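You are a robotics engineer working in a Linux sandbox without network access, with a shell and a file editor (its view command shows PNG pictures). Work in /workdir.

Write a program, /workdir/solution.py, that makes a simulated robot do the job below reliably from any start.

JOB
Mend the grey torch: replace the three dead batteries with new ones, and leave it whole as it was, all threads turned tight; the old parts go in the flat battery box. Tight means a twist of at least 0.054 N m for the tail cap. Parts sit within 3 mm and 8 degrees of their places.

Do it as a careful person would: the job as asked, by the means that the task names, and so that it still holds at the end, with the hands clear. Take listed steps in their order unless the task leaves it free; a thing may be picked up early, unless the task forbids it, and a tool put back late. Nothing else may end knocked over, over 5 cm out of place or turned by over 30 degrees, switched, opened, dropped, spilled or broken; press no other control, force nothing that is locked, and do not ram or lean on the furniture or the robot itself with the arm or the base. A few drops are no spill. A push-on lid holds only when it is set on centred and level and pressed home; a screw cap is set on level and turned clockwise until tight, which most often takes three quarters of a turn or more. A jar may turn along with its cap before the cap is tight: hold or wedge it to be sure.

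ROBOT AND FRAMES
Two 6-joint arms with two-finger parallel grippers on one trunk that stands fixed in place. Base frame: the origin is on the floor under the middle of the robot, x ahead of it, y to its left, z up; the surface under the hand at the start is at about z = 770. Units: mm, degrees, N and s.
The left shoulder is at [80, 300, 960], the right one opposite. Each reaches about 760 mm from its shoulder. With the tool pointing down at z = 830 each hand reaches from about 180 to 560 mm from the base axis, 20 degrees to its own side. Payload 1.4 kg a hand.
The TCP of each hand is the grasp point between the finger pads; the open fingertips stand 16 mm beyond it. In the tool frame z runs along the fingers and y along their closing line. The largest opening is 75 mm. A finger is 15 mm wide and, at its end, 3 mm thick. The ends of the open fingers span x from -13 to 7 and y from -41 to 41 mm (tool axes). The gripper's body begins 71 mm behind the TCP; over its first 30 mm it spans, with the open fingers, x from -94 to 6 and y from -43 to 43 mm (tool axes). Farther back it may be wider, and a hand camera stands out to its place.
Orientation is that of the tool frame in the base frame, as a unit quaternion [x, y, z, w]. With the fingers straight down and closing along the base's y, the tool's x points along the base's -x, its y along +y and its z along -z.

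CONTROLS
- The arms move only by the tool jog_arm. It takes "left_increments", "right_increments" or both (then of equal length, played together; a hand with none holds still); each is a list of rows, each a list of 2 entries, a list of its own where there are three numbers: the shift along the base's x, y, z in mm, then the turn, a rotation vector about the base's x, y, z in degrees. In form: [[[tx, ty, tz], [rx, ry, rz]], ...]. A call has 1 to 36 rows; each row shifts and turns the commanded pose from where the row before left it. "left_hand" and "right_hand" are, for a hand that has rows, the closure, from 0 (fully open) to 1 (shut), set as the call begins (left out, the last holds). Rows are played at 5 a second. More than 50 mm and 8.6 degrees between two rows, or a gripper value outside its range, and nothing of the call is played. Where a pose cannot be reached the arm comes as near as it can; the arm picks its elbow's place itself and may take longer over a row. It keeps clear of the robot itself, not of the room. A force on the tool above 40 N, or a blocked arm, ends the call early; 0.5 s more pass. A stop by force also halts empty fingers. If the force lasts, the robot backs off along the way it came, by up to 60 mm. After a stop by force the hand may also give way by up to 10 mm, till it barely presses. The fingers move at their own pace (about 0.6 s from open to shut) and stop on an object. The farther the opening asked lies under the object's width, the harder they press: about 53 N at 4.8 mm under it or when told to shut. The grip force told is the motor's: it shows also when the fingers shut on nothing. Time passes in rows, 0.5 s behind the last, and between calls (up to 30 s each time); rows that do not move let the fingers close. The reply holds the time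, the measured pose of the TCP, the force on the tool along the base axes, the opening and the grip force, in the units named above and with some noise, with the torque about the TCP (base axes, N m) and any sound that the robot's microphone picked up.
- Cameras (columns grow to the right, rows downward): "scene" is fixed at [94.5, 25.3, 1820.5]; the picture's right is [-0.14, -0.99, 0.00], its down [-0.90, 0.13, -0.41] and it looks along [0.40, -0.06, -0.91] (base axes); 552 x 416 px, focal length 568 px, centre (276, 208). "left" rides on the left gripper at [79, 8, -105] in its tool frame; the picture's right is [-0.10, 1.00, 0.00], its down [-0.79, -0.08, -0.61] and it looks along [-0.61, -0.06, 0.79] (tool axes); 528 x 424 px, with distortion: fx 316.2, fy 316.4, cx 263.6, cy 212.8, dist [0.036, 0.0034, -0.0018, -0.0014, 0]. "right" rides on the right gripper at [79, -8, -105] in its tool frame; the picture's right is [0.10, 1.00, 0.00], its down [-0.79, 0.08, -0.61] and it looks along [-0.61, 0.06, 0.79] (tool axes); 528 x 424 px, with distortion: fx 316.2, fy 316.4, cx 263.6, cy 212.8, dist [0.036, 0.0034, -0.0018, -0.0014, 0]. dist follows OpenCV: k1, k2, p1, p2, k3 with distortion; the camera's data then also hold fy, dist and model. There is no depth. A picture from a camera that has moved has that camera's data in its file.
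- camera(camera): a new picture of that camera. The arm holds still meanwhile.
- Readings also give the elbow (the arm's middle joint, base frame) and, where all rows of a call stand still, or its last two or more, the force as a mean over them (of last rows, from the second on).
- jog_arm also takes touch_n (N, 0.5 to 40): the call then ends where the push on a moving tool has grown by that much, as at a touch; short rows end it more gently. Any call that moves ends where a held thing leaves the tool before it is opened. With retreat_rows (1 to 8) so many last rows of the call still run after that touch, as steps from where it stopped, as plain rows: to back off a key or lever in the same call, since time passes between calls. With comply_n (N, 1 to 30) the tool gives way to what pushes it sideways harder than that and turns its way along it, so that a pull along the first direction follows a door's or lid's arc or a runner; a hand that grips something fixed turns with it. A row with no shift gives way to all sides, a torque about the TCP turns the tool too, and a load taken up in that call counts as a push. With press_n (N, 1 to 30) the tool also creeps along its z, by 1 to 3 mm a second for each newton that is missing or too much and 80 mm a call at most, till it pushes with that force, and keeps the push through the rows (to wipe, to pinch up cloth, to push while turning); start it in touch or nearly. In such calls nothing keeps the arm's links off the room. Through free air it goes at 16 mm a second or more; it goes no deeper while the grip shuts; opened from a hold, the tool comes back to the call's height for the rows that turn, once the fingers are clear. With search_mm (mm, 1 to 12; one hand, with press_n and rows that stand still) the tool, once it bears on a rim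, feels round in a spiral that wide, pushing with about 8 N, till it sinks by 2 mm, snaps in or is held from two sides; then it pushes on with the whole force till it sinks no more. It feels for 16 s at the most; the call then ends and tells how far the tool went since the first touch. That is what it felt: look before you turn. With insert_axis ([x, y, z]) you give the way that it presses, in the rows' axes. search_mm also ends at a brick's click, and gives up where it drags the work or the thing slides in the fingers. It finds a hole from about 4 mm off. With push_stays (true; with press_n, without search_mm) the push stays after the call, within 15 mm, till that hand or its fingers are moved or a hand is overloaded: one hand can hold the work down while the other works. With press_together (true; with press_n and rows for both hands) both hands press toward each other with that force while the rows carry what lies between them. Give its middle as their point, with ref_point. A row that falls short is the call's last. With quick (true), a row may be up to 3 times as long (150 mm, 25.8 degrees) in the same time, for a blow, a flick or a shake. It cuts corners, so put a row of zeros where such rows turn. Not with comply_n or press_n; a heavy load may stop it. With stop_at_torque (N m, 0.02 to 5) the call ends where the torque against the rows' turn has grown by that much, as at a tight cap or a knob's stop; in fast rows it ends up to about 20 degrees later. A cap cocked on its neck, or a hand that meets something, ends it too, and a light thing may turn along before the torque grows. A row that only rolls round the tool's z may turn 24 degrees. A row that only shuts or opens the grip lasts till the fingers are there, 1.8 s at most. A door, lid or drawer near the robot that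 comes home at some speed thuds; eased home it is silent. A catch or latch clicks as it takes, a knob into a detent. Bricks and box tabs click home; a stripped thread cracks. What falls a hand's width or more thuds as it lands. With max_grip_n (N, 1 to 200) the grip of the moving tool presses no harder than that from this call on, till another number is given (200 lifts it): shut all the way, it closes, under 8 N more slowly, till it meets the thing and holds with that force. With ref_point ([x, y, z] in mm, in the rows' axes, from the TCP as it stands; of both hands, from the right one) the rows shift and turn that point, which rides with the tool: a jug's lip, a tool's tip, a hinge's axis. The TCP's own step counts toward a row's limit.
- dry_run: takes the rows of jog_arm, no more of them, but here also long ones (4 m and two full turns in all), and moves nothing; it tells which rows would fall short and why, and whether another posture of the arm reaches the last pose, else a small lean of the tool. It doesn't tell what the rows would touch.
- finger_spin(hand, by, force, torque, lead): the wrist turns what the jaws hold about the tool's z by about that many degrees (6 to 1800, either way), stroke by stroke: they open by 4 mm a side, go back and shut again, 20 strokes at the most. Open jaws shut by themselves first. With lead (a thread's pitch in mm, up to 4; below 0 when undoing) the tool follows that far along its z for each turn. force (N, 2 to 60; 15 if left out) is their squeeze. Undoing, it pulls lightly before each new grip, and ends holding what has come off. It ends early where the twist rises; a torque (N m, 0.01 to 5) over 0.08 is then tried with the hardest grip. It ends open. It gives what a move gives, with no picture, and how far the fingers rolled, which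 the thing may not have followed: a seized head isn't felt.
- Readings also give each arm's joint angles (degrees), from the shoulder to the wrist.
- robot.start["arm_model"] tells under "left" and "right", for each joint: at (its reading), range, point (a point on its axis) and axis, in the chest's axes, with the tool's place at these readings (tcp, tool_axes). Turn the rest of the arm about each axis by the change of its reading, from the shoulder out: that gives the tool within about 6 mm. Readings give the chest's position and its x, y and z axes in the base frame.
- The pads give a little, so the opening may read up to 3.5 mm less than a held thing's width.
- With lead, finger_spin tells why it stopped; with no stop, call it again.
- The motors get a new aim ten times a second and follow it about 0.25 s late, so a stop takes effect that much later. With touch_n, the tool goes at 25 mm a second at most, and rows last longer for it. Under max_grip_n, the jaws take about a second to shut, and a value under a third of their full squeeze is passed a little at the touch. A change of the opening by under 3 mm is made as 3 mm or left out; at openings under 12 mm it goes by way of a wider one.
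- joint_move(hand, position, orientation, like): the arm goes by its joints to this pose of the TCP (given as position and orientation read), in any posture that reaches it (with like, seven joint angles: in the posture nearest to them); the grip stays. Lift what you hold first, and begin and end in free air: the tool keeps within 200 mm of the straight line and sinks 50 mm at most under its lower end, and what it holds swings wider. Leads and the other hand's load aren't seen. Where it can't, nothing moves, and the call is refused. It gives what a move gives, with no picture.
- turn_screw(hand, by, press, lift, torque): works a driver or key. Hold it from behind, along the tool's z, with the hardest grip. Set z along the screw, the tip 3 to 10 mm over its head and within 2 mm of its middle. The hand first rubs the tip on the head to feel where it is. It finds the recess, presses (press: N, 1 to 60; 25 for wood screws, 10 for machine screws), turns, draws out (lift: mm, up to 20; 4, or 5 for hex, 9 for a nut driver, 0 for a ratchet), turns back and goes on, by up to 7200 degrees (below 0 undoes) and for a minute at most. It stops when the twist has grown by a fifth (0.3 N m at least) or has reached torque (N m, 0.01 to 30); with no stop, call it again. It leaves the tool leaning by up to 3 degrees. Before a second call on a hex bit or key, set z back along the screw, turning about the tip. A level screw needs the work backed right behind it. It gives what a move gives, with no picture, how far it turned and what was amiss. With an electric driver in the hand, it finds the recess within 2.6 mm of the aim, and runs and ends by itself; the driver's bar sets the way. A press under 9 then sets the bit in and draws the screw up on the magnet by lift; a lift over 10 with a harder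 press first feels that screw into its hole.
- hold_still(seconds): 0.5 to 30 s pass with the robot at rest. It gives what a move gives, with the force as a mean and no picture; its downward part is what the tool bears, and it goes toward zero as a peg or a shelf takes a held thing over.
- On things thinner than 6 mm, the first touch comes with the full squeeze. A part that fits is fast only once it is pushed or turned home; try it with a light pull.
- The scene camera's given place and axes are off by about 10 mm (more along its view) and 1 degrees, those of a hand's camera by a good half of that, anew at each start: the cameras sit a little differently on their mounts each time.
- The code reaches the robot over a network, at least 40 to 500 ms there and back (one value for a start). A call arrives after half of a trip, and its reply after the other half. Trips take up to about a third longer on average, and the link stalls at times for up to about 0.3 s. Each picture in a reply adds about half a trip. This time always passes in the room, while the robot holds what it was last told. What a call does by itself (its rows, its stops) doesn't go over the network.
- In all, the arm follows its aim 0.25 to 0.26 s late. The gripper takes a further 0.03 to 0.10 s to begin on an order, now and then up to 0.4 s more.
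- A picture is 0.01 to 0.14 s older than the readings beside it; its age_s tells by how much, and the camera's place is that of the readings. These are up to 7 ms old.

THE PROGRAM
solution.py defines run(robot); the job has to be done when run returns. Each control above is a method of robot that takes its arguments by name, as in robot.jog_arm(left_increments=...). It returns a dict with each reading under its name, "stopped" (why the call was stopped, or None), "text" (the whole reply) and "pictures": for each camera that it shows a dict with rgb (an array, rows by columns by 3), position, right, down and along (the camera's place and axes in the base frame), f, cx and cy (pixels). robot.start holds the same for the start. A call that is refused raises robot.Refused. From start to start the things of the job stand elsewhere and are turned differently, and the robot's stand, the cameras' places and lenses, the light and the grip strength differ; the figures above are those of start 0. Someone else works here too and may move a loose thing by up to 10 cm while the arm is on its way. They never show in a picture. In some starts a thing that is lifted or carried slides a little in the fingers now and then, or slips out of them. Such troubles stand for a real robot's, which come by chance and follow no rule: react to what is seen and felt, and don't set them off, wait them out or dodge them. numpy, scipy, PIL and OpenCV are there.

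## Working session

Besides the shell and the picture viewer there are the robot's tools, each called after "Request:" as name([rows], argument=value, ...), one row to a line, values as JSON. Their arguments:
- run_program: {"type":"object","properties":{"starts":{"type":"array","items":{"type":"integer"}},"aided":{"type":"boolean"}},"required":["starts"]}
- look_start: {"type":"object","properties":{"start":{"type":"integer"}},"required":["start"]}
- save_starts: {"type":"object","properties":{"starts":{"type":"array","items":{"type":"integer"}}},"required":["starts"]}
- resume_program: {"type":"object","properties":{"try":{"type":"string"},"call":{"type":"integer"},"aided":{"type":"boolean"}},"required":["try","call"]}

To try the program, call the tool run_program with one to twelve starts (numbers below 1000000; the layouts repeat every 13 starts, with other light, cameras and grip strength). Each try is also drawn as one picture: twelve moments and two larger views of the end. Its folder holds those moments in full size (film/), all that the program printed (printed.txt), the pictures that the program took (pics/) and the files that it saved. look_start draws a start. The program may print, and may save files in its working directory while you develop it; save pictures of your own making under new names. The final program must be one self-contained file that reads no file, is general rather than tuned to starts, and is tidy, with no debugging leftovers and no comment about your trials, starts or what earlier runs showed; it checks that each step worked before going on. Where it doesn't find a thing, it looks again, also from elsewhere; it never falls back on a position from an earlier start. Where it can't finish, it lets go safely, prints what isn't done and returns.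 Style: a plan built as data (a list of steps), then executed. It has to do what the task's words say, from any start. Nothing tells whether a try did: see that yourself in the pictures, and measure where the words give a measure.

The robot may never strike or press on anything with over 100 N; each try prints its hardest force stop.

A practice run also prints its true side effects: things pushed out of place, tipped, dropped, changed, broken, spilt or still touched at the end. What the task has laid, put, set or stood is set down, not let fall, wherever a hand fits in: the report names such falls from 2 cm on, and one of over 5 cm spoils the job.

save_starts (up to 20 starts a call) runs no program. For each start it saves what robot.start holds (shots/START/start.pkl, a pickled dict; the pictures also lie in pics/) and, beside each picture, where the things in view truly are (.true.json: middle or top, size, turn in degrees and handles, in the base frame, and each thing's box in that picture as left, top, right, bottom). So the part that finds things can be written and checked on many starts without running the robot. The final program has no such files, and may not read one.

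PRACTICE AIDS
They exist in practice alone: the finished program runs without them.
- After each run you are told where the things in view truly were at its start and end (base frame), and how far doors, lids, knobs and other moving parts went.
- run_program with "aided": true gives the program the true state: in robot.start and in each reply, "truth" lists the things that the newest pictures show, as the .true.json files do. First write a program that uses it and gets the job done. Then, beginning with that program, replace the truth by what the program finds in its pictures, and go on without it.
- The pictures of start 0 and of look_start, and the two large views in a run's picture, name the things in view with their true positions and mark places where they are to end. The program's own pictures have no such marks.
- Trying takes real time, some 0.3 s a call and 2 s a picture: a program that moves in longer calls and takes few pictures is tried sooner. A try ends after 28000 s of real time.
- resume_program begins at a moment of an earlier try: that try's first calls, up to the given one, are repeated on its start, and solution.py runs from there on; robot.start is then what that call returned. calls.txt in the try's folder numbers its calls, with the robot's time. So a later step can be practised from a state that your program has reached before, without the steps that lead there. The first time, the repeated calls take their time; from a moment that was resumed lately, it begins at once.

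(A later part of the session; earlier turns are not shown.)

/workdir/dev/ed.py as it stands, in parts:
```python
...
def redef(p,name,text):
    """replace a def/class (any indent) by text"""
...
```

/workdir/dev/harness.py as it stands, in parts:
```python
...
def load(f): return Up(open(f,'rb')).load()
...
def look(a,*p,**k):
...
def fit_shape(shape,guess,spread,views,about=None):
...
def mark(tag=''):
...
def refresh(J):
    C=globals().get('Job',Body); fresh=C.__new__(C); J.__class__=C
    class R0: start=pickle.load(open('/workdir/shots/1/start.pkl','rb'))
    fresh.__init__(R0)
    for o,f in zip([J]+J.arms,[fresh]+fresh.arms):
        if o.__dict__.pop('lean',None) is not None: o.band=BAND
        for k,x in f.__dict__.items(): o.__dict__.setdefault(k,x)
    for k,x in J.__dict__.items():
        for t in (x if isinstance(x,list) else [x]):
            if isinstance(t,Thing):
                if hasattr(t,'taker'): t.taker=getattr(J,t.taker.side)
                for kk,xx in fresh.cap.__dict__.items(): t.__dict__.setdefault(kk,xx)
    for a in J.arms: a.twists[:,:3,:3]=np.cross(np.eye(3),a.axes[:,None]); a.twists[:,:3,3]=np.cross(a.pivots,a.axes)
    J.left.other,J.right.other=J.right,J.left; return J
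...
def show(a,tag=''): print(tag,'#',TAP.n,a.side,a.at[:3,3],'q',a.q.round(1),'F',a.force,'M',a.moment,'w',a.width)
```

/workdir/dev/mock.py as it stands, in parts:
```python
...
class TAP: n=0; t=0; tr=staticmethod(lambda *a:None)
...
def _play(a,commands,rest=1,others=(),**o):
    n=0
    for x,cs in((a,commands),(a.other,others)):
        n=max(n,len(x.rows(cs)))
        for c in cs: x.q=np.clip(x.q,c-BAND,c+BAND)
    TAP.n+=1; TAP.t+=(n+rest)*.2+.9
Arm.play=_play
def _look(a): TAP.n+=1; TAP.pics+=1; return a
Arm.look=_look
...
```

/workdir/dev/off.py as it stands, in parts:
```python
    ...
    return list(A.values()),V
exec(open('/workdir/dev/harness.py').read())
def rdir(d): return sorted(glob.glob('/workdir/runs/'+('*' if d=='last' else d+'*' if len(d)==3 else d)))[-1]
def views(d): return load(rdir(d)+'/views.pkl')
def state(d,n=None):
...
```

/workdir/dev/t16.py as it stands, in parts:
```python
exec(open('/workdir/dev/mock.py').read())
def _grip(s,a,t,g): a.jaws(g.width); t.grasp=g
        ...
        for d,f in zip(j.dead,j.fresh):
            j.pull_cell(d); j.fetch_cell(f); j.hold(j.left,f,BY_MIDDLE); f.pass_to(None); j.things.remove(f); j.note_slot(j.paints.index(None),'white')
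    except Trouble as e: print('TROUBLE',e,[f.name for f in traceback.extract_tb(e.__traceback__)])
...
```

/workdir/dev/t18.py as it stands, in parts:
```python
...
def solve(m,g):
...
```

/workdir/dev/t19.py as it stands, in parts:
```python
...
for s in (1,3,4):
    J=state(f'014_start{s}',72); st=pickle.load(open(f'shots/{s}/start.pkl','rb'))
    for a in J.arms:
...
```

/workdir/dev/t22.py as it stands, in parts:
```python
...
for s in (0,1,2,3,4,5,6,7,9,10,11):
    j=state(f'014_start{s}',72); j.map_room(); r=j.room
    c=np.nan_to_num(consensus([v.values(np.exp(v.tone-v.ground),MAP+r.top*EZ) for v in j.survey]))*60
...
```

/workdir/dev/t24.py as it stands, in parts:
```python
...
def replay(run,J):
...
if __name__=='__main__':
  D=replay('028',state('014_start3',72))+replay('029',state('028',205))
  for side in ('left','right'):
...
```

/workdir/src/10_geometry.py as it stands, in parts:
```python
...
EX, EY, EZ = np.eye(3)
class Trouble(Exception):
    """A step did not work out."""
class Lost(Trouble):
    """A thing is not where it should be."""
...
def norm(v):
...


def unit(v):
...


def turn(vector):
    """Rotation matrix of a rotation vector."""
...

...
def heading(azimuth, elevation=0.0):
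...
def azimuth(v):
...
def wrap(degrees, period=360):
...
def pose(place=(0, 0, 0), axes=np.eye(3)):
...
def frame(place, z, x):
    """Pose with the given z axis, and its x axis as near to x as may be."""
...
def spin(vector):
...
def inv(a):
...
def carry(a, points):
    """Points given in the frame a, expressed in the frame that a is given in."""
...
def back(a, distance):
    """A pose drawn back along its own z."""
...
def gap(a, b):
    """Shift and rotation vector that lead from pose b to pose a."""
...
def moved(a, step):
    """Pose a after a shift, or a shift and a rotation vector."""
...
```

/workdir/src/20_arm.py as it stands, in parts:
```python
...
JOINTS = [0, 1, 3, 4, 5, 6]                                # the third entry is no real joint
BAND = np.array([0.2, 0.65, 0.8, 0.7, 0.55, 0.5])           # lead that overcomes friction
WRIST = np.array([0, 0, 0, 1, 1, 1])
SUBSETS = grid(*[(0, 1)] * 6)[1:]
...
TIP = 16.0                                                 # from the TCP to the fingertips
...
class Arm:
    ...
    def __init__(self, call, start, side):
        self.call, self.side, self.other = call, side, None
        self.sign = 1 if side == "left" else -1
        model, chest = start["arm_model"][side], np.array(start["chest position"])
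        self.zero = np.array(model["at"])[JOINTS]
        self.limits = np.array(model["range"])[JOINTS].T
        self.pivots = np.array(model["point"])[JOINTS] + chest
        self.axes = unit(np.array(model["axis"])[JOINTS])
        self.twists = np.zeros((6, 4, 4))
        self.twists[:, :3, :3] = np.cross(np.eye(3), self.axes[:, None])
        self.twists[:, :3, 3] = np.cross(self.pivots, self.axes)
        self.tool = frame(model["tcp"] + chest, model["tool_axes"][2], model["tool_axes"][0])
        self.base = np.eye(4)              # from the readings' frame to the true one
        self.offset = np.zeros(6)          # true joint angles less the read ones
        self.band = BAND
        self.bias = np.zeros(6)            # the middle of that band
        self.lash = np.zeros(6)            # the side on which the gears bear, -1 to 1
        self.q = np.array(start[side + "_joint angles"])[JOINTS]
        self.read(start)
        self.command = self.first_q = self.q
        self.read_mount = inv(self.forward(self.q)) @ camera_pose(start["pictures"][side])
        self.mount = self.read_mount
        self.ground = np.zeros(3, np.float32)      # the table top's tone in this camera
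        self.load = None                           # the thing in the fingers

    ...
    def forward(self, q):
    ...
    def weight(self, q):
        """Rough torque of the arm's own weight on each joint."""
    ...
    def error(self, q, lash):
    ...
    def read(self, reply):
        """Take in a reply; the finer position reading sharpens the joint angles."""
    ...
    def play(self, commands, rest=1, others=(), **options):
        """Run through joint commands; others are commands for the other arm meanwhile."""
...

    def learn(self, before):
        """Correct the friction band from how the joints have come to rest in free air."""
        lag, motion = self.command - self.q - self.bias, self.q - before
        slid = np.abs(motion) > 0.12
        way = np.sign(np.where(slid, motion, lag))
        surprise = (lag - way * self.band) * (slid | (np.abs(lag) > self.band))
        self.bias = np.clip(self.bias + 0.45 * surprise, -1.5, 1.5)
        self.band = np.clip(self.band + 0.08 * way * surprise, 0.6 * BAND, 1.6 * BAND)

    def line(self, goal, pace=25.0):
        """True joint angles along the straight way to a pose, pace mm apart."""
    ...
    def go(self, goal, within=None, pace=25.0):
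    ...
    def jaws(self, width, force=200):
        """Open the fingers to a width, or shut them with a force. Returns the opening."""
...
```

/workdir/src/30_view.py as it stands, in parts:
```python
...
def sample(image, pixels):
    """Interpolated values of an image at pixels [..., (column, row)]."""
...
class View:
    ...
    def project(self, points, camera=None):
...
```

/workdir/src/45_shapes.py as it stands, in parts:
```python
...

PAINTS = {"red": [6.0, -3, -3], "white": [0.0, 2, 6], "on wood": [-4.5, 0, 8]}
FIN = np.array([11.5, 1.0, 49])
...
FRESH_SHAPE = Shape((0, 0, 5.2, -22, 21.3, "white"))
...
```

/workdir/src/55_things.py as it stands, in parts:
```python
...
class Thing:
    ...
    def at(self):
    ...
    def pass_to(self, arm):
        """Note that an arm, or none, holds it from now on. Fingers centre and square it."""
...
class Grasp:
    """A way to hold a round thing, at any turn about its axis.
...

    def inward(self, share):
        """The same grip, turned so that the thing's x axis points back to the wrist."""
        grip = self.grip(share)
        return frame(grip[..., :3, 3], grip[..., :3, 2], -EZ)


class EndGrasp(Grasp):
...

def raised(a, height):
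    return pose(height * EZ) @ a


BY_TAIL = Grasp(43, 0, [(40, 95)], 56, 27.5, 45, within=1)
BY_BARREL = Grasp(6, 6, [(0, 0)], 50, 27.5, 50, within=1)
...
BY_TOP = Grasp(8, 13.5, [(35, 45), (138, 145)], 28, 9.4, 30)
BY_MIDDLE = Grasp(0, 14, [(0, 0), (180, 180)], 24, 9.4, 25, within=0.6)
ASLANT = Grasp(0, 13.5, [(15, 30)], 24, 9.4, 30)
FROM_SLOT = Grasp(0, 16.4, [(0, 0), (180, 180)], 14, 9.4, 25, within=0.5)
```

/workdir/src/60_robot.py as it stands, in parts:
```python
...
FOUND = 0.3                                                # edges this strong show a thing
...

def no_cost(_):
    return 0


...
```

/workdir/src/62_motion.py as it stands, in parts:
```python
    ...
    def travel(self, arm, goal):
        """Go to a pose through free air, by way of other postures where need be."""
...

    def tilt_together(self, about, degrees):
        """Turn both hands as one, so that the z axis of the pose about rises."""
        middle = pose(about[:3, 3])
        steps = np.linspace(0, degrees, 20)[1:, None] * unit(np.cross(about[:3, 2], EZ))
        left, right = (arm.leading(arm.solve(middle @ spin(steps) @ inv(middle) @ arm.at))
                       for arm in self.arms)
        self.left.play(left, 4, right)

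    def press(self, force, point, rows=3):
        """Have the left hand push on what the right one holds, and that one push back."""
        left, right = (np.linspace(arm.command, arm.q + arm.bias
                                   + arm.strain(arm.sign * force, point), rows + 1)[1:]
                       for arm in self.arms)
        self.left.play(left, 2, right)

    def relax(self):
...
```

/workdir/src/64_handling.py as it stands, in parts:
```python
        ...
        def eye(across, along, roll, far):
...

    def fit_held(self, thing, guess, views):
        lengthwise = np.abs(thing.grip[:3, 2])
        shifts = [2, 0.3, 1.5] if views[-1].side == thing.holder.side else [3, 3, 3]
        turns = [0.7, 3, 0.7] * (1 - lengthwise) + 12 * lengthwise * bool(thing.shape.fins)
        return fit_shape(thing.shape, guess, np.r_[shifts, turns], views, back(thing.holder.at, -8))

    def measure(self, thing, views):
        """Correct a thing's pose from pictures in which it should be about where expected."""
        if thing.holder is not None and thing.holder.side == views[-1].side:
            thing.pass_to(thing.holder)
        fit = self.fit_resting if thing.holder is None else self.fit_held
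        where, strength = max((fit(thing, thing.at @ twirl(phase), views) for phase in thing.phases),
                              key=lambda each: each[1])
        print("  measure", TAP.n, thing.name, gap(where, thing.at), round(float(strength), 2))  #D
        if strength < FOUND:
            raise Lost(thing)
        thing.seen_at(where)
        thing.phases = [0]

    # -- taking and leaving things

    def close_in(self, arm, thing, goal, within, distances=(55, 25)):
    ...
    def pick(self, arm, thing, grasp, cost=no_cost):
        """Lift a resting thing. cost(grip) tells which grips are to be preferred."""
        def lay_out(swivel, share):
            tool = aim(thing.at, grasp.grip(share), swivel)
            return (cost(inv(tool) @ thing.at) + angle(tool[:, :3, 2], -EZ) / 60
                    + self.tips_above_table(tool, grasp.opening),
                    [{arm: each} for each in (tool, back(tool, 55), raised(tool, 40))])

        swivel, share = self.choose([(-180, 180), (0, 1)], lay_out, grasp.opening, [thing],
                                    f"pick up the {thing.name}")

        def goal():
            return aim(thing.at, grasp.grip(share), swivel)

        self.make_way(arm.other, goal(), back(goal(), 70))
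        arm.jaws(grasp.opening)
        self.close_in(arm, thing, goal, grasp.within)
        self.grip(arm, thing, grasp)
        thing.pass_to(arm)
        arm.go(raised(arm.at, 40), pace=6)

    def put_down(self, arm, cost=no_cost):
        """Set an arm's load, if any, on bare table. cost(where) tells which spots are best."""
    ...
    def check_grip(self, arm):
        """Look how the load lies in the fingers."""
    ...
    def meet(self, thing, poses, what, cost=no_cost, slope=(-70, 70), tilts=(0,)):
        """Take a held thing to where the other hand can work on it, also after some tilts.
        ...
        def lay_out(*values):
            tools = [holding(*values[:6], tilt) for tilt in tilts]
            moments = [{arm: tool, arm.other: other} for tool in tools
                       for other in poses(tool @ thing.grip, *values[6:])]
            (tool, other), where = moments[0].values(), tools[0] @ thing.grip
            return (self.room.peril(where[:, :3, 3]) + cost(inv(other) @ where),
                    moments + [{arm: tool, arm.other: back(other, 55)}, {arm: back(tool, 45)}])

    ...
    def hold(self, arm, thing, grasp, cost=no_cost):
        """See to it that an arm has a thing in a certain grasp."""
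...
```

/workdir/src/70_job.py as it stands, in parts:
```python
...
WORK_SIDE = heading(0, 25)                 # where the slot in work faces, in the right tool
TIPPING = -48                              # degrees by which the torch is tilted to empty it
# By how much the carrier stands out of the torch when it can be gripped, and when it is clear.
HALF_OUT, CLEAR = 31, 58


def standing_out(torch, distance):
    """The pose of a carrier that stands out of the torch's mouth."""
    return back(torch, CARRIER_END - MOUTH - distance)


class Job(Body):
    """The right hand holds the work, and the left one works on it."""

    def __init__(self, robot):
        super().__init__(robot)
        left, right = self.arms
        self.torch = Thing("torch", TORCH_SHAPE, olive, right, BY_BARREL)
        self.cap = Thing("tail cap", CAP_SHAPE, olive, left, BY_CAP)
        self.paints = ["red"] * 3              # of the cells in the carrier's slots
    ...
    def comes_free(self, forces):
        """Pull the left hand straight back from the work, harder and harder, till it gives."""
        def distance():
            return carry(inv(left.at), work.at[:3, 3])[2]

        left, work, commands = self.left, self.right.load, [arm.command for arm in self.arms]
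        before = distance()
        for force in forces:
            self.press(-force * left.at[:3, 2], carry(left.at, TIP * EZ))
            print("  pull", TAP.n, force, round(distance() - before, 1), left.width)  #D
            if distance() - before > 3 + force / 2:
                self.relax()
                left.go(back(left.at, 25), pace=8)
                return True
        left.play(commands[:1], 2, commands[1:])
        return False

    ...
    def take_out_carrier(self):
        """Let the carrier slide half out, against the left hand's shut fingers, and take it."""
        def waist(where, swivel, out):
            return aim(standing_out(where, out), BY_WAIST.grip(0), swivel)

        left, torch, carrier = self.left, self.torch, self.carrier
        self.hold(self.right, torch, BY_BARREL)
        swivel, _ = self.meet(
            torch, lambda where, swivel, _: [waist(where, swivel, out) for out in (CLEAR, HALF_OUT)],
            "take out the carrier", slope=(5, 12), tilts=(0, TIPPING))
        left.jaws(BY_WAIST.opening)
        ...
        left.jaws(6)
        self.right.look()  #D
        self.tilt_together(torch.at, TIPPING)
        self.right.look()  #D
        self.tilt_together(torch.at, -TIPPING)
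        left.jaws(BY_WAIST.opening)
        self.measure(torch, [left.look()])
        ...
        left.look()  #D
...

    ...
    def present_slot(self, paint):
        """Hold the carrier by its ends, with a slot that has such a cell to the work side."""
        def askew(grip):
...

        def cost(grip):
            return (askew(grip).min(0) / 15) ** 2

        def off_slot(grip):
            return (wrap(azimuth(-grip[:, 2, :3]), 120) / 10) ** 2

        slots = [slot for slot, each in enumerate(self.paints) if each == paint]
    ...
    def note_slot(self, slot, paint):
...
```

View /workdir/v/a.png

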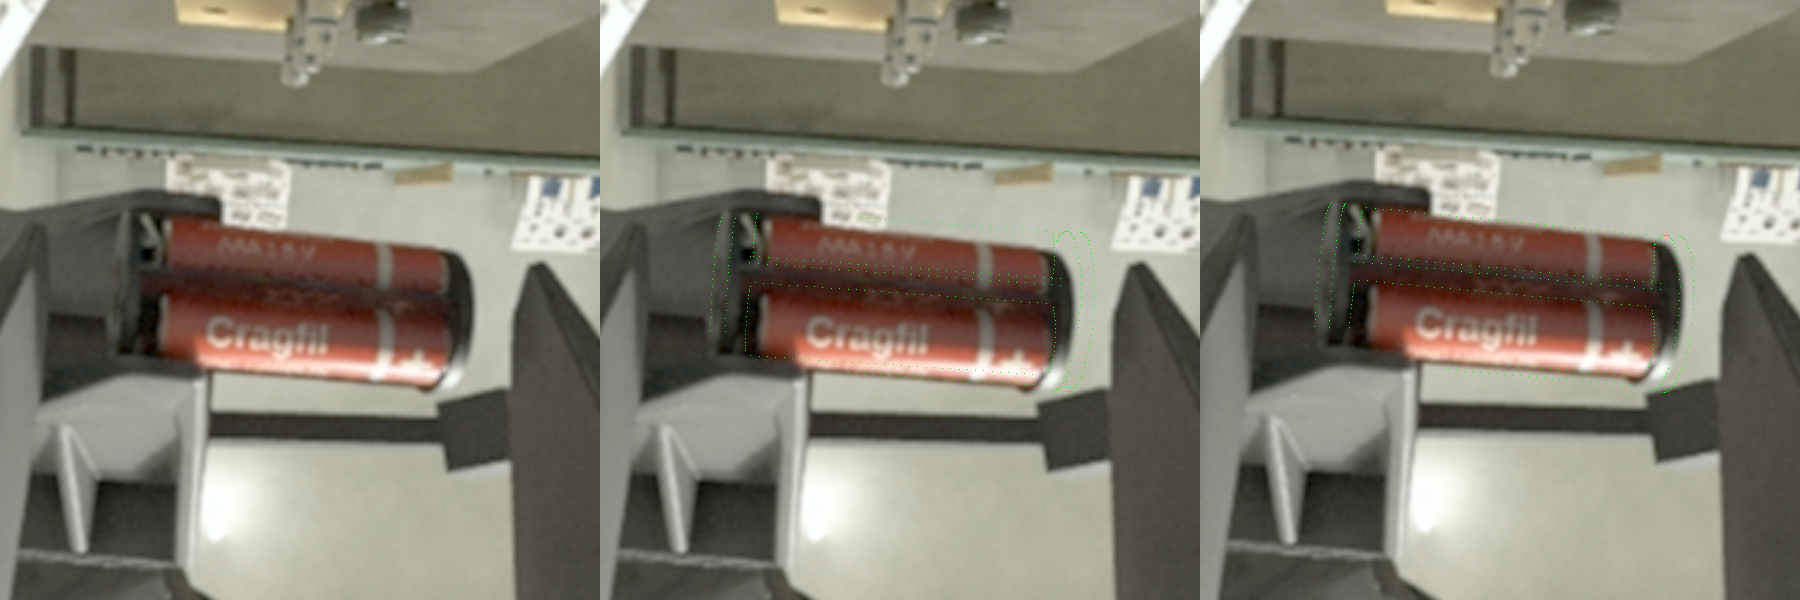

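```bash
cd /workdir; cat > dev/tmp.py <<'E'
__name__='x'; exec(open('/workdir/dev/t24.py').read())
S={'3':replay('028',state('014_start3',72))+replay('029',state('028',205))}
for s in (0,1,4,5,6):
    st=pickle.load(open(f'shots/{s}/start.pkl','rb'))
    class R0: start=st
    S[str(s)+'cal']=[d for d in replay(f'014_start{s}',Job(R0)) if d['n']<=72]
for k,D in S.items():
  for side in ('left','right'):
    out=[]
    for j in range(6):
        X=[];Y=[]
        for d in D:
            if d['side']!=side or len(d['cs'])<2 or 140<d['n']<190 or 262<d['n']<283 or d['n']>321: continue
            x=d['q0'][j]; way=0; run=0
            for c in d['cs'][:,j]:
                y=np.clip(x,c-BAND[j],c+BAND[j])
                if abs(y-x)>1e-3: run=run*(np.sign(y-x)==way)+abs(y-x); way=np.sign(y-x)
                x=y
            if run>1: X.append([way,way*abs(d['w'][j]),1,d['w'][j]]); Y.append(d['cs'][-1,j]-d['q'][j])
        X=np.array(X);Y=np.array(Y); R=np.diag([0,.3,0,.3]); c=np.linalg.solve(X.T@X+R,X.T@Y); c0=np.linalg.lstsq(X[:,[0,2]],Y,rcond=None)[0]
        out.append(f'{c.round(2)}{np.std(Y-X@c):.2f}/{np.std(Y-X[:,[0,2]]@c0):.2f}' if j in(1,2,3,4) else f'{c0.round(2)}')
    print(k,side[0],*out)
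E
python dev/tmp.py | sed 's/  */ /g'
```

```text
3 l [0.28 0.2 ] [ 0.44 0.07 0.21 -0.06]0.29/0.29 [ 0.24 0.1 -0.57 0.06]0.21/0.22 [ 0.33 0.97 0.21 -0.32]0.48/0.61 [ 0.9 0.6 -0.08 -0.07]0.28/0.30 [0.6 0.11]
3 r [ 0.19 -0.11] [-0.62 0.2 -0.43 0. ]0.26/0.40 [-0.19 0.2 -0.38 0. ]0.45/0.46 [ 0.4 0.78 0.27 -0.38]0.44/0.58 [ 0.67 0.55 -0.01 -1. ]0.37/0.45 [ 0.7 -0.13]
0cal l [0.35 0.04] [ 0.95 0. 0.41 -0.08]0.25/0.28 [-1.4 0.37 1.32 -0.25]0.54/0.56 [ 0.39 0.33 0.51 -0.72]0.65/0.75 [ 0.61 0.37 0.12 -0.2 ]0.18/0.21 [0.62 0.12]
0cal r [ 0.32 -0. ] [ 0.48 0.07 -0.11 0. ]0.18/0.21 [ 0.02 0.15 -0.15 0.01]0.36/0.36 [ 0.63 0.3 0.48 -0.66]0.55/0.66 [ 0.71 0.57 0.06 -0.14]0.19/0.24 [ 0.66 -0. ]
1cal l [0.24 0.02] [ 0.65 0.06 0.2 -0.07]0.25/0.31 [-0.54 0.24 0.1 0.01]0.33/0.34 [ 0.54 0.36 0.11 -0.38]0.36/0.43 [ 0.76 0.25 0.04 -0.33]0.13/0.17 [0.56 0.02]
1cal r [ 0.32 -0.08] [ 0.31 0.11 0.41 -0.08]0.24/0.36 [ 1. -0.03 -0.85 0.14]0.34/0.34 [ 0.5 0.28 0.33 -0.58]0.44/0.54 [ 0.66 0.27 -0.04 -0.25]0.12/0.16 [ 0.61 -0.05]
4cal l [ 0.31 -0.01] [ 0.55 0.05 0.49 -0.09]0.11/0.22 [-0.52 0.24 -0.56 0.11]0.20/0.23 [ 0.58 0.38 0.3 -0.79]0.63/0.77 [ 0.6 0.21 0.02 -0.08]0.16/0.16 [ 0.53 -0.01]
4cal r [0.2 0.05] [ 0.02 0.13 -0.09 -0. ]0.17/0.27 [-0.27 0.21 0.51 -0.11]0.16/0.18 [ 0.53 0.58 0.31 -0.61]0.49/0.65 [ 0.56 0.53 0.04 -0.36]0.14/0.22 [0.54 0.05]
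5cal l [0.21 0.08] [ 0.15 0.13 0.05 -0.03]0.20/0.30 [ 0.01 0.13 0.05 -0.05]0.25/0.26 [ 0.44 0.48 0.31 -0.54]0.54/0.65 [ 0.73 0.28 0.09 -0.23]0.18/0.20 [0.62 0.01]
5cal r [0.39 0.06] [ 0.23 0.1 0.07 -0.02]0.17/0.24 [-1.77 0.44 2.04 -0.36]0.23/0.29 [ 0.59 0.37 0.13 -0.43]0.63/0.69 [ 0.86 0.26 0.03 -0.52]0.11/0.20 [ 0.58 -0.06]
6cal l [ 0.29 -0.04] [ 0.56 0.06 0.38 -0.07]0.24/0.30 [ 0.66 0.02 -0.5 0.11]0.32/0.32 [ 0.32 0.63 0.04 -0.44]0.61/0.72 [ 0.77 0.16 -0.04 -0.3 ]0.11/0.14 [ 0.67 -0.07]
6cal r [0.37 0.11] [ 0.66 0.06 0.24 -0.05]0.21/0.26 [-0.85 0.3 0.76 -0.15]0.20/0.23 [ 0.6 0.54 0.12 -0.32]0.58/0.65 [ 0.67 0.51 0.11 -0.3 ]0.16/0.22 [0.7 0.05]
```

```bash
cd /workdir; python - <<'E'
import sys; sys.path.insert(0,'/workdir/dev'); from ed import *
sub('20','''BAND = np.array([0.2, 0.65, 0.8, 0.7, 0.55, 0.5])           # lead that overcomes friction
''','''BAND = np.array([0.22, 0.2, 0.32, 0.42, 0.52, 0.5])         # lead that overcomes friction,
DRAG = np.array([0, 0.085, 0.09, 0.45, 0.3, 0])             # and more of it per N m of weight
''','''        self.band = BAND
        self.bias = np.zeros(6)            # the middle of that band
''','''        self.roughness = np.ones(6)        # the friction band's width, against the usual one
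        self.bias = np.zeros(6)            # the middle of that band
''')
redef('20','leading','''
    def band(self, q):
        return self.roughness * (BAND + DRAG * np.abs(self.weight(q)))

    def leading(self, path):
        """Commands for a run through true joint angles: each joint is led by its friction."""
        commands, last, lean = [], self.true_q, np.zeros(6)
        for q in path:
            band = self.band(q)
            lean = np.clip(lean + 4 * (q - last) / band, -1, 1)
            self.bias = self.bias * np.exp(-norm(q - last) / 100)
            commands.append(q - self.error(q, self.lash) + self.bias + band * lean)
            last = q
        return commands
''')
redef('20','learn','''
    def learn(self, before):
        """Correct the friction band from how the joints have come to rest in free air."""
        lag, motion, band = self.command - self.q - self.bias, self.q - before, self.band(self.q)
        slid = np.abs(motion) > 0.12
        way = np.sign(np.where(slid, motion, lag))
        surprise = (lag - way * band) * np.where(slid, lag * way > 0, np.abs(lag) > band)
        self.bias = np.clip(self.bias + 0.45 * surprise, -1.5, 1.5)
        self.roughness = np.clip(self.roughness + 0.08 * way * surprise / band, 0.6, 1.6)
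''')
redef('20','settle','''
    def settle(self, goal, within, tries=10):
        """Creep up on a pose. Joints land a little at random, so few are moved at a time."""
        slack = max(1.3, within)
        scale = np.repeat([1 / within, 1 / slack], 3)
        for count in range(tries):
            tool, jacobian = self.jacobian(self.true_q)
            miss, jacobian = gap(goal, tool) * scale, jacobian * scale[:, None]
            if norm(miss.reshape(2, 3)).max() < 1 + (count / 8) ** 2:
                return
            used = jacobian * SUBSETS[:, None]
            steps = np.linalg.solve(used.transpose(0, 2, 1) @ used + 0.02 / slack ** 2 * np.eye(6),
                                    (miss @ used)[..., None])[..., 0] * SUBSETS
            scatter = 0.1 ** 2 * (used ** 2).sum((1, 2))
            step = steps[(norm(miss - steps @ jacobian.T) ** 2 + scatter).argmin()]
            before = self.q
            self.play([self.q + self.bias + step + np.sign(step) * (self.band(self.q) - 0.08)])
            self.learn(before)
        print("  unsettled", TAP.n, gap(goal, self.at))  #D
''')
redef('62','tilt_together','''
    def tilt_together(self, about, degrees):
        """Turn both hands as one, so that the z axis of the pose about rises, and back again."""
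        left, right = self.arms
        middle, start, relative = pose(about[:3, 3]), right.at, inv(right.at) @ left.at
        for share in 0.33, 0.67, 1, 0.67, 0.33, 0:
            tilt = spin(share * degrees * unit(np.cross(about[:3, 2], EZ)))
            goal = middle @ tilt @ inv(middle) @ start
            path = right.line(goal, 4)
            left.play(left.leading(left.solve(right.forward(path) @ relative)), 2,
                      right.leading(path))
            print("  tilt", TAP.n, gap(inv(right.at) @ left.at, relative))  #D
            left.settle(right.at @ relative, 2.5)
''')
redef('64','fit_held','''
    def fit_held(self, thing, guess, views):
        lengthwise = np.abs(thing.grip[:3, 2])
        own = all(view.side == thing.holder.side for view in views)
        shifts = np.hypot([2.5, 0.4, 2] if own else 3, 3.5 * lengthwise * (1 - EY))
        turns = [1, 3, 1] * (1 - lengthwise) + 10 * lengthwise * bool(thing.shape.fins)
        return fit_shape(thing.shape, guess, np.r_[shifts, turns], views, back(thing.holder.at, -8))
''')
sub('64','''        if strength < FOUND:
            raise Lost(thing)''','''        if strength < (FOUND if thing.holder is None else FOUND / 2):
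            raise Lost(thing)''','''thing.holder.side == views[-1].side:''','''[view.side for view in views] == [thing.holder.side]:''',
'cost(inv(tool) @ thing.at)','cost(thing.at, tool)','cost(grip) tells which grips','cost(where, tool) tells which grips','cost(inv(other) @ where)','cost(where, other)',
'''    # -- taking and leaving things
''','''    def measure_both(self):
        """Find how the left hand's load stands to the right one's, as both cameras see it."""
        part, work = (arm.load for arm in self.arms)
        ahead, beside = (arm.look() for arm in self.arms)
        self.measure(work, [beside])
        seen = work.at
        self.measure(work, [ahead])
        middle = carry(inv(work.at), self.left.at[:3, 3] + self.right.at[:3, 3]) / 2
        beside.camera = moved(beside.camera, carry(work.at, middle) - carry(seen, middle))
        self.measure(part, [ahead, beside])

    # -- taking and leaving things
'''.replace("carry(inv(work.at), self.left.at[:3, 3] + self.right.at[:3, 3]) / 2","carry(inv(work.at), (self.left.at + self.right.at)[:3, 3] / 2)"))
sub('60','def no_cost(_)','def no_cost(*_)')
redef('64','close_in','''
    def close_in(self, arm, thing, goal, within, distances=(55, 30, 0)):
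        """Bring the open fingers around a thing by sight; goal() is the pose for that.
        Returns the last picture."""
        self.travel(arm, back(goal(), distances[0]))
        self.measure(thing, [arm.look()])
        for here, there in zip(distances, distances[1:]):
            arm.settle(back(goal(), here), 6 if there else 4)
            arm.go(back(goal(), there), 3, pace=10)
            view = arm.look()
            self.measure(thing, [view])
        arm.settle(goal(), within)
        return view
''')
sub('45','''PAINTS = {''','''def plus_end(cell, view):
    """Above 0 if the ring that is printed near a cell's plus end lies up the pose's z axis."""
    facing = azimuth(carry(inv(cell), view.camera[:3, 3]))
    heights = np.outer([1, -1], np.arange(8, 15.5, 0.5))[..., None] + [-2.5, 0, 2.5]
    skin = 5.2 * heading(facing + np.arange(-36, 37, 6)) + heights[..., None, None] * EZ
    green = sample(view.tone[..., 1], view.project(carry(cell, skin)))
    steps = green[:, :, 1:2] - green[:, :, ::2]
    ring = np.percentile([steps.min(2), -steps.max(2)], 20, axis=-1).max((0, 2))
    print("  ring", ring)  #D
    return ring[0] - ring[1]


PAINTS = {''')
sub('55','FROM_SLOT = Grasp(0, 16.4, [(0, 0), (180, 180)], 14, 9.4, 25, within=0.5)','FROM_SLOT = Grasp(0, 15, [(0, 0), (180, 180)], 15, 8.6, 200)',
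'24, 9.4, 25, within=0.6)','24, 9.2, 35)',
'''
    def inward(self, share):
        """The same grip, turned so that the thing's x axis points back to the wrist."""
        grip = self.grip(share)
        return frame(grip[..., :3, 3], grip[..., :3, 2], -EZ)
''','','''def raised(''','''def facing(grip):
    """The same grip on a round thing, but with its x axis toward the wrist."""
    return frame(grip[..., :3, 3], grip[..., :3, 2], -EZ)


def raised(''','''BY_TAIL =''','''END_OVER_END = spin(180 * EX)
BY_TAIL =''')
sub('70','3 + force / 2','7 + force / 2','''        self.right.look()  #D
        self.tilt_together(torch.at, TIPPING)
        self.right.look()  #D
        self.tilt_together(torch.at, -TIPPING)
''','''        self.tilt_together(torch.at, TIPPING)
''','slope=(5, 12)','slope=(3, 6)','TIPPING = -48 ','TIPPING = -44 ',
'''        def cost(grip):
            return (askew(grip).min(0) / 15) ** 2

        def off_slot(grip):
            return (wrap(azimuth(-grip[:, 2, :3]), 120) / 10) ** 2
''','''        def cost(where, tool):
            return (askew(inv(tool) @ where).min(0) / 15) ** 2
''','''class Job(Body):''','''def off_slot(carrier, tool):
    """A cost for coming at the carrier other than straight at a slot."""
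    return (wrap(azimuth(-(inv(carrier) @ tool)[:, :3, 2]), 120) / 10) ** 2


class Job(Body):''',
'''HALF_OUT, CLEAR = 31, 58
''','''HALF_OUT, CLEAR = 31, 58
# The way of a new cell into its seat: it dips its plus end in, slides up to the contact and
# levels onto the spring.
SEATING = [pose([out, 0, along], turn(-dip * EY)) for out, along, dip
           in ((22, -2.5, 14), (8, -2.5, 14), (8, 3, 14), (2, 3, 0))]
''')
redef('70','pull_cell','''
    def slot_down(self, slot):
        return lambda where, _: 8 * np.maximum(0.3 - (where @ self.seats[slot])[:, 2, 0], 0)

    def push(self, force):
        """Press the left fingertips straight ahead, against the work."""
        self.press(force * self.left.at[:3, 2], carry(self.left.at, TIP * EZ))

    def pull_cell(self, cell):
        def poses(where, _, share):
            return [where @ seat @ inv(facing(FROM_SLOT.grip(share)))]

        left, carrier, slot = self.left, self.carrier, self.present_slot("red")
        seat = self.seats[slot]
        choice = self.meet(carrier, poses, "pull a cell", self.slot_down(slot))
        left.jaws(FROM_SLOT.opening + 12)
        view = self.close_in(left, carrier, lambda: back(poses(carrier.at, *choice)[0], 9), 1, (45, 0))
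        if plus_end(carrier.at @ seat, view) < 0:
            self.seats[slot] = seat @ END_OVER_END
        left.jaws(FROM_SLOT.opening)
        left.go(poses(carrier.at, *choice)[0], 1, pace=3)
        self.right.look()  #D
        self.push(4)
        self.grip(left, cell, FROM_SLOT)
        self.right.look()  #D
        grip = inv(left.at) @ carrier.at @ self.seats[slot]
        if not self.comes_free((7, 10, 13, 16, 20, 25)):
            raise Trouble("a dead cell sticks in the carrier")
        cell.place = left.at @ grip
        cell.pass_to(left)
        self.note_slot(slot, None)
        self.things.append(cell)
        self.check_grip(left)
        self.put_down(left)
''')
s=open('/workdir/src/70_job.py').read().rstrip('\n')+'''

    def seat_cell(self, cell):
        def poses(where, *_):
            return [where @ self.seats[slot] @ stage @ inv(facing(cell.grip)) for stage in SEATING]

        left, carrier, slot = self.left, self.carrier, self.present_slot(None)
        self.hold(left, cell, BY_MIDDLE)
        self.check_grip(left)
        self.meet(carrier, poses, "put in a cell", self.slot_down(slot))
        self.close_in(left, carrier, lambda: poses(carrier.at)[0], 2, (35, 0))
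        self.measure_both()
        mark("before seating")  #D
        for tool, within in zip(poses(carrier.at), (1.5, 1, 1.5, None)):
            left.go(tool, within, pace=3)
            self.right.look()  #D
        self.push(10)
        self.right.look()  #D
        self.relax()
        cell.pass_to(None)
        left.jaws(FROM_SLOT.opening)
        left.go(back(left.at, 14), pace=5)
        self.things.remove(cell)
        self.note_slot(slot, "white")
        self.press_home(slot)

    def press_home(self, slot):
        left, carrier = self.left, self.carrier
        self.measure(carrier, [left.look()])
        left.jaws(4)
        seat = carrier.at @ self.seats[slot]
        goal = frame(carry(seat, [TIP + 4.5, 0, -5]), -seat[:3, 0], left.at[:3, 0])
        left.settle(back(goal, 6), 1.2)
        left.go(goal, 1.5, pace=3)
        for force in 10, 20:
            self.push(force)
            show(left), show(self.right), self.right.look()  #D
        self.relax()
        left.go(back(left.at, 40), pace=8)
        view = self.right.look()
        self.measure(carrier, [view])
        seat = carrier.at @ self.seats[slot]
        where, _ = fit_shape(FRESH_SHAPE, back(seat, -1.5), [2, 0.2, 1, 0.2, 5, 0], [view], seat)
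        print("  seated", carry(inv(seat) @ where, [-20 * EZ, 20 * EZ]).ravel(), _)  #D


'''
open('/workdir/src/70_job.py','w').write(s)
sub('/workdir/dev/harness.py',"        if o.__dict__.pop('lean',None) is not None: o.band=BAND\n","        o.__dict__.pop('band',0)\n")
sub('/workdir/dev/mock.py',"x.q=np.clip(x.q,c-BAND,c+BAND)","b=x.band(c); x.q=np.clip(x.q,c-b,c+b)","def _look(a): TAP.n+=1; TAP.pics+=1; return a","def _look(a): TAP.n+=1; TAP.pics+=1; a.camera=np.eye(4); return a\ndef plus_end(*a): return np.random.randn()\ndef show(*a): pass")
E
cat > dev/tmp.py <<'E'
exec(open('/workdir/dev/off.py').read())
V=views('029'); J=state('029')
for n in (301,303,306):
    for d in (0,2,-2): print(plus_end(V[n].fits[0][2]@J.seats[2]@pose([0,d/2,d]),V[n]))
E
python dev/tmp.py | grep ring
python - <<'E'
import re
s=open('/workdir/dev/t16.py').read()
s=re.sub(r"j.hold\(j.left,f,BY_MIDDLE\).*","j.seat_cell(f)",s); open('/workdir/dev/t16.py','w').write(s)
E
python dev/t16.py 3 | grep -v measure | sed 's/np.float64//g;s/array//g' | tail -22
```

```text
  ring [-0.    0.62]
  ring [0.06 0.54]
  ring [0.02 0.52]
  ring [-0.02  0.61]
  ring [-0.02  0.38]
  ring [0.04 0.62]
  ring [0.01 0.48]
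  ring [0.04 0.31]
  ring [0.01 0.55]
  choose make way [337.98  -5.03 855.68  -0.52] 1.92
  choose pick up the new cell [71.4  0.5] 1.71
  choose set down the new cell [328.28 215.02 116.09   0.03   0.37] 3.53
  askew [1.41]
  choose pick up the new cell [0.01 0.43] 0.51
  choose put in a cell [ 403.21  120.71  866.99 -153.31   -8.48  -65.44  180.      0.55] 1.57
  choose make way [316.46 199.09 850.   -54.43] 1.26
  seated [ -0.   -0.  -18.5  -0.    0.   21.5] 1.0
  askew [118.59]
  choose hand over the carrier [418.53  73.92 863.06  13.66  -9.69  41.23 -71.36   0.82] 1.62
  choose hand over the carrier [ 388.89   22.41  852.17 -159.83    8.45   70.71  -36.52    0.39] 1.83
  askew [6.21]
  choose pull a cell [403.9   34.48 877.04  30.83   4.55  69.96  28.76   0.93] 2.16
  choose set down the dead cell [324.12  95.51 180.     2.64   0.02] 1.18
  choose make way [465.26  -9.56 872.56  -6.67] 2.34
  choose pick up the new cell [71.05  0.5 ] 1.64
  choose set down the new cell [322.9  224.43  97.89  -0.02   0.2 ] 3.57
  askew [6.21]
  choose pick up the new cell [0.01 0.41] 0.48
  choose put in a cell [364.11  44.63 883.23  30.16  -2.67  75.19  18.11   0.07] 1.74
  seated [ -0.    0.  -18.5  -0.    0.   21.5] 1.0
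27.5 720.8999999999996 390 120
```

```bash
cd /workdir && wc -l src/*.py && ls dev && ls
```

```text
  132 src/10_geometry.py
  273 src/20_arm.py
   85 src/30_view.py
  169 src/40_calibrate.py
  174 src/45_shapes.py
  148 src/50_room.py
  107 src/55_things.py
   72 src/60_robot.py
  136 src/62_motion.py
  251 src/64_handling.py
  244 src/70_job.py
 1791 total
a10.py
a5.py
a8.py
a9.py
e1.py
e10.py
e11.py
e12.py
e13.py
e14.py
e15.py
e16.py
e17.py
e2.py
e3.py
e4.py
e5.py
e6.py
e7.py
e8.py
e9.py
ed.py
harness.py
kin.py
lay0.pkl
lay11.pkl
lay3.pkl
lay4.pkl
lin.pkl
mock.py
off.py
recal.py
sfm.py
t1.py
t10.py
t11.py
t12.py
t13.py
t14.py
t15.py
t16.py
t17.py
t18.py
t19.py
t2.py
t20.py
t21.py
t22.py
t23.py
t24.py
t25.py
t3.py
t4.py
t5.py
t6.py
t7.py
t8.py
t9.py
tmp.py
xlib.py
__pycache__
dev
fv.py
lg
mk.py
mk.sh
mont.py
pics
runs
shots
solution.py
src
start0
sv.py
v
```

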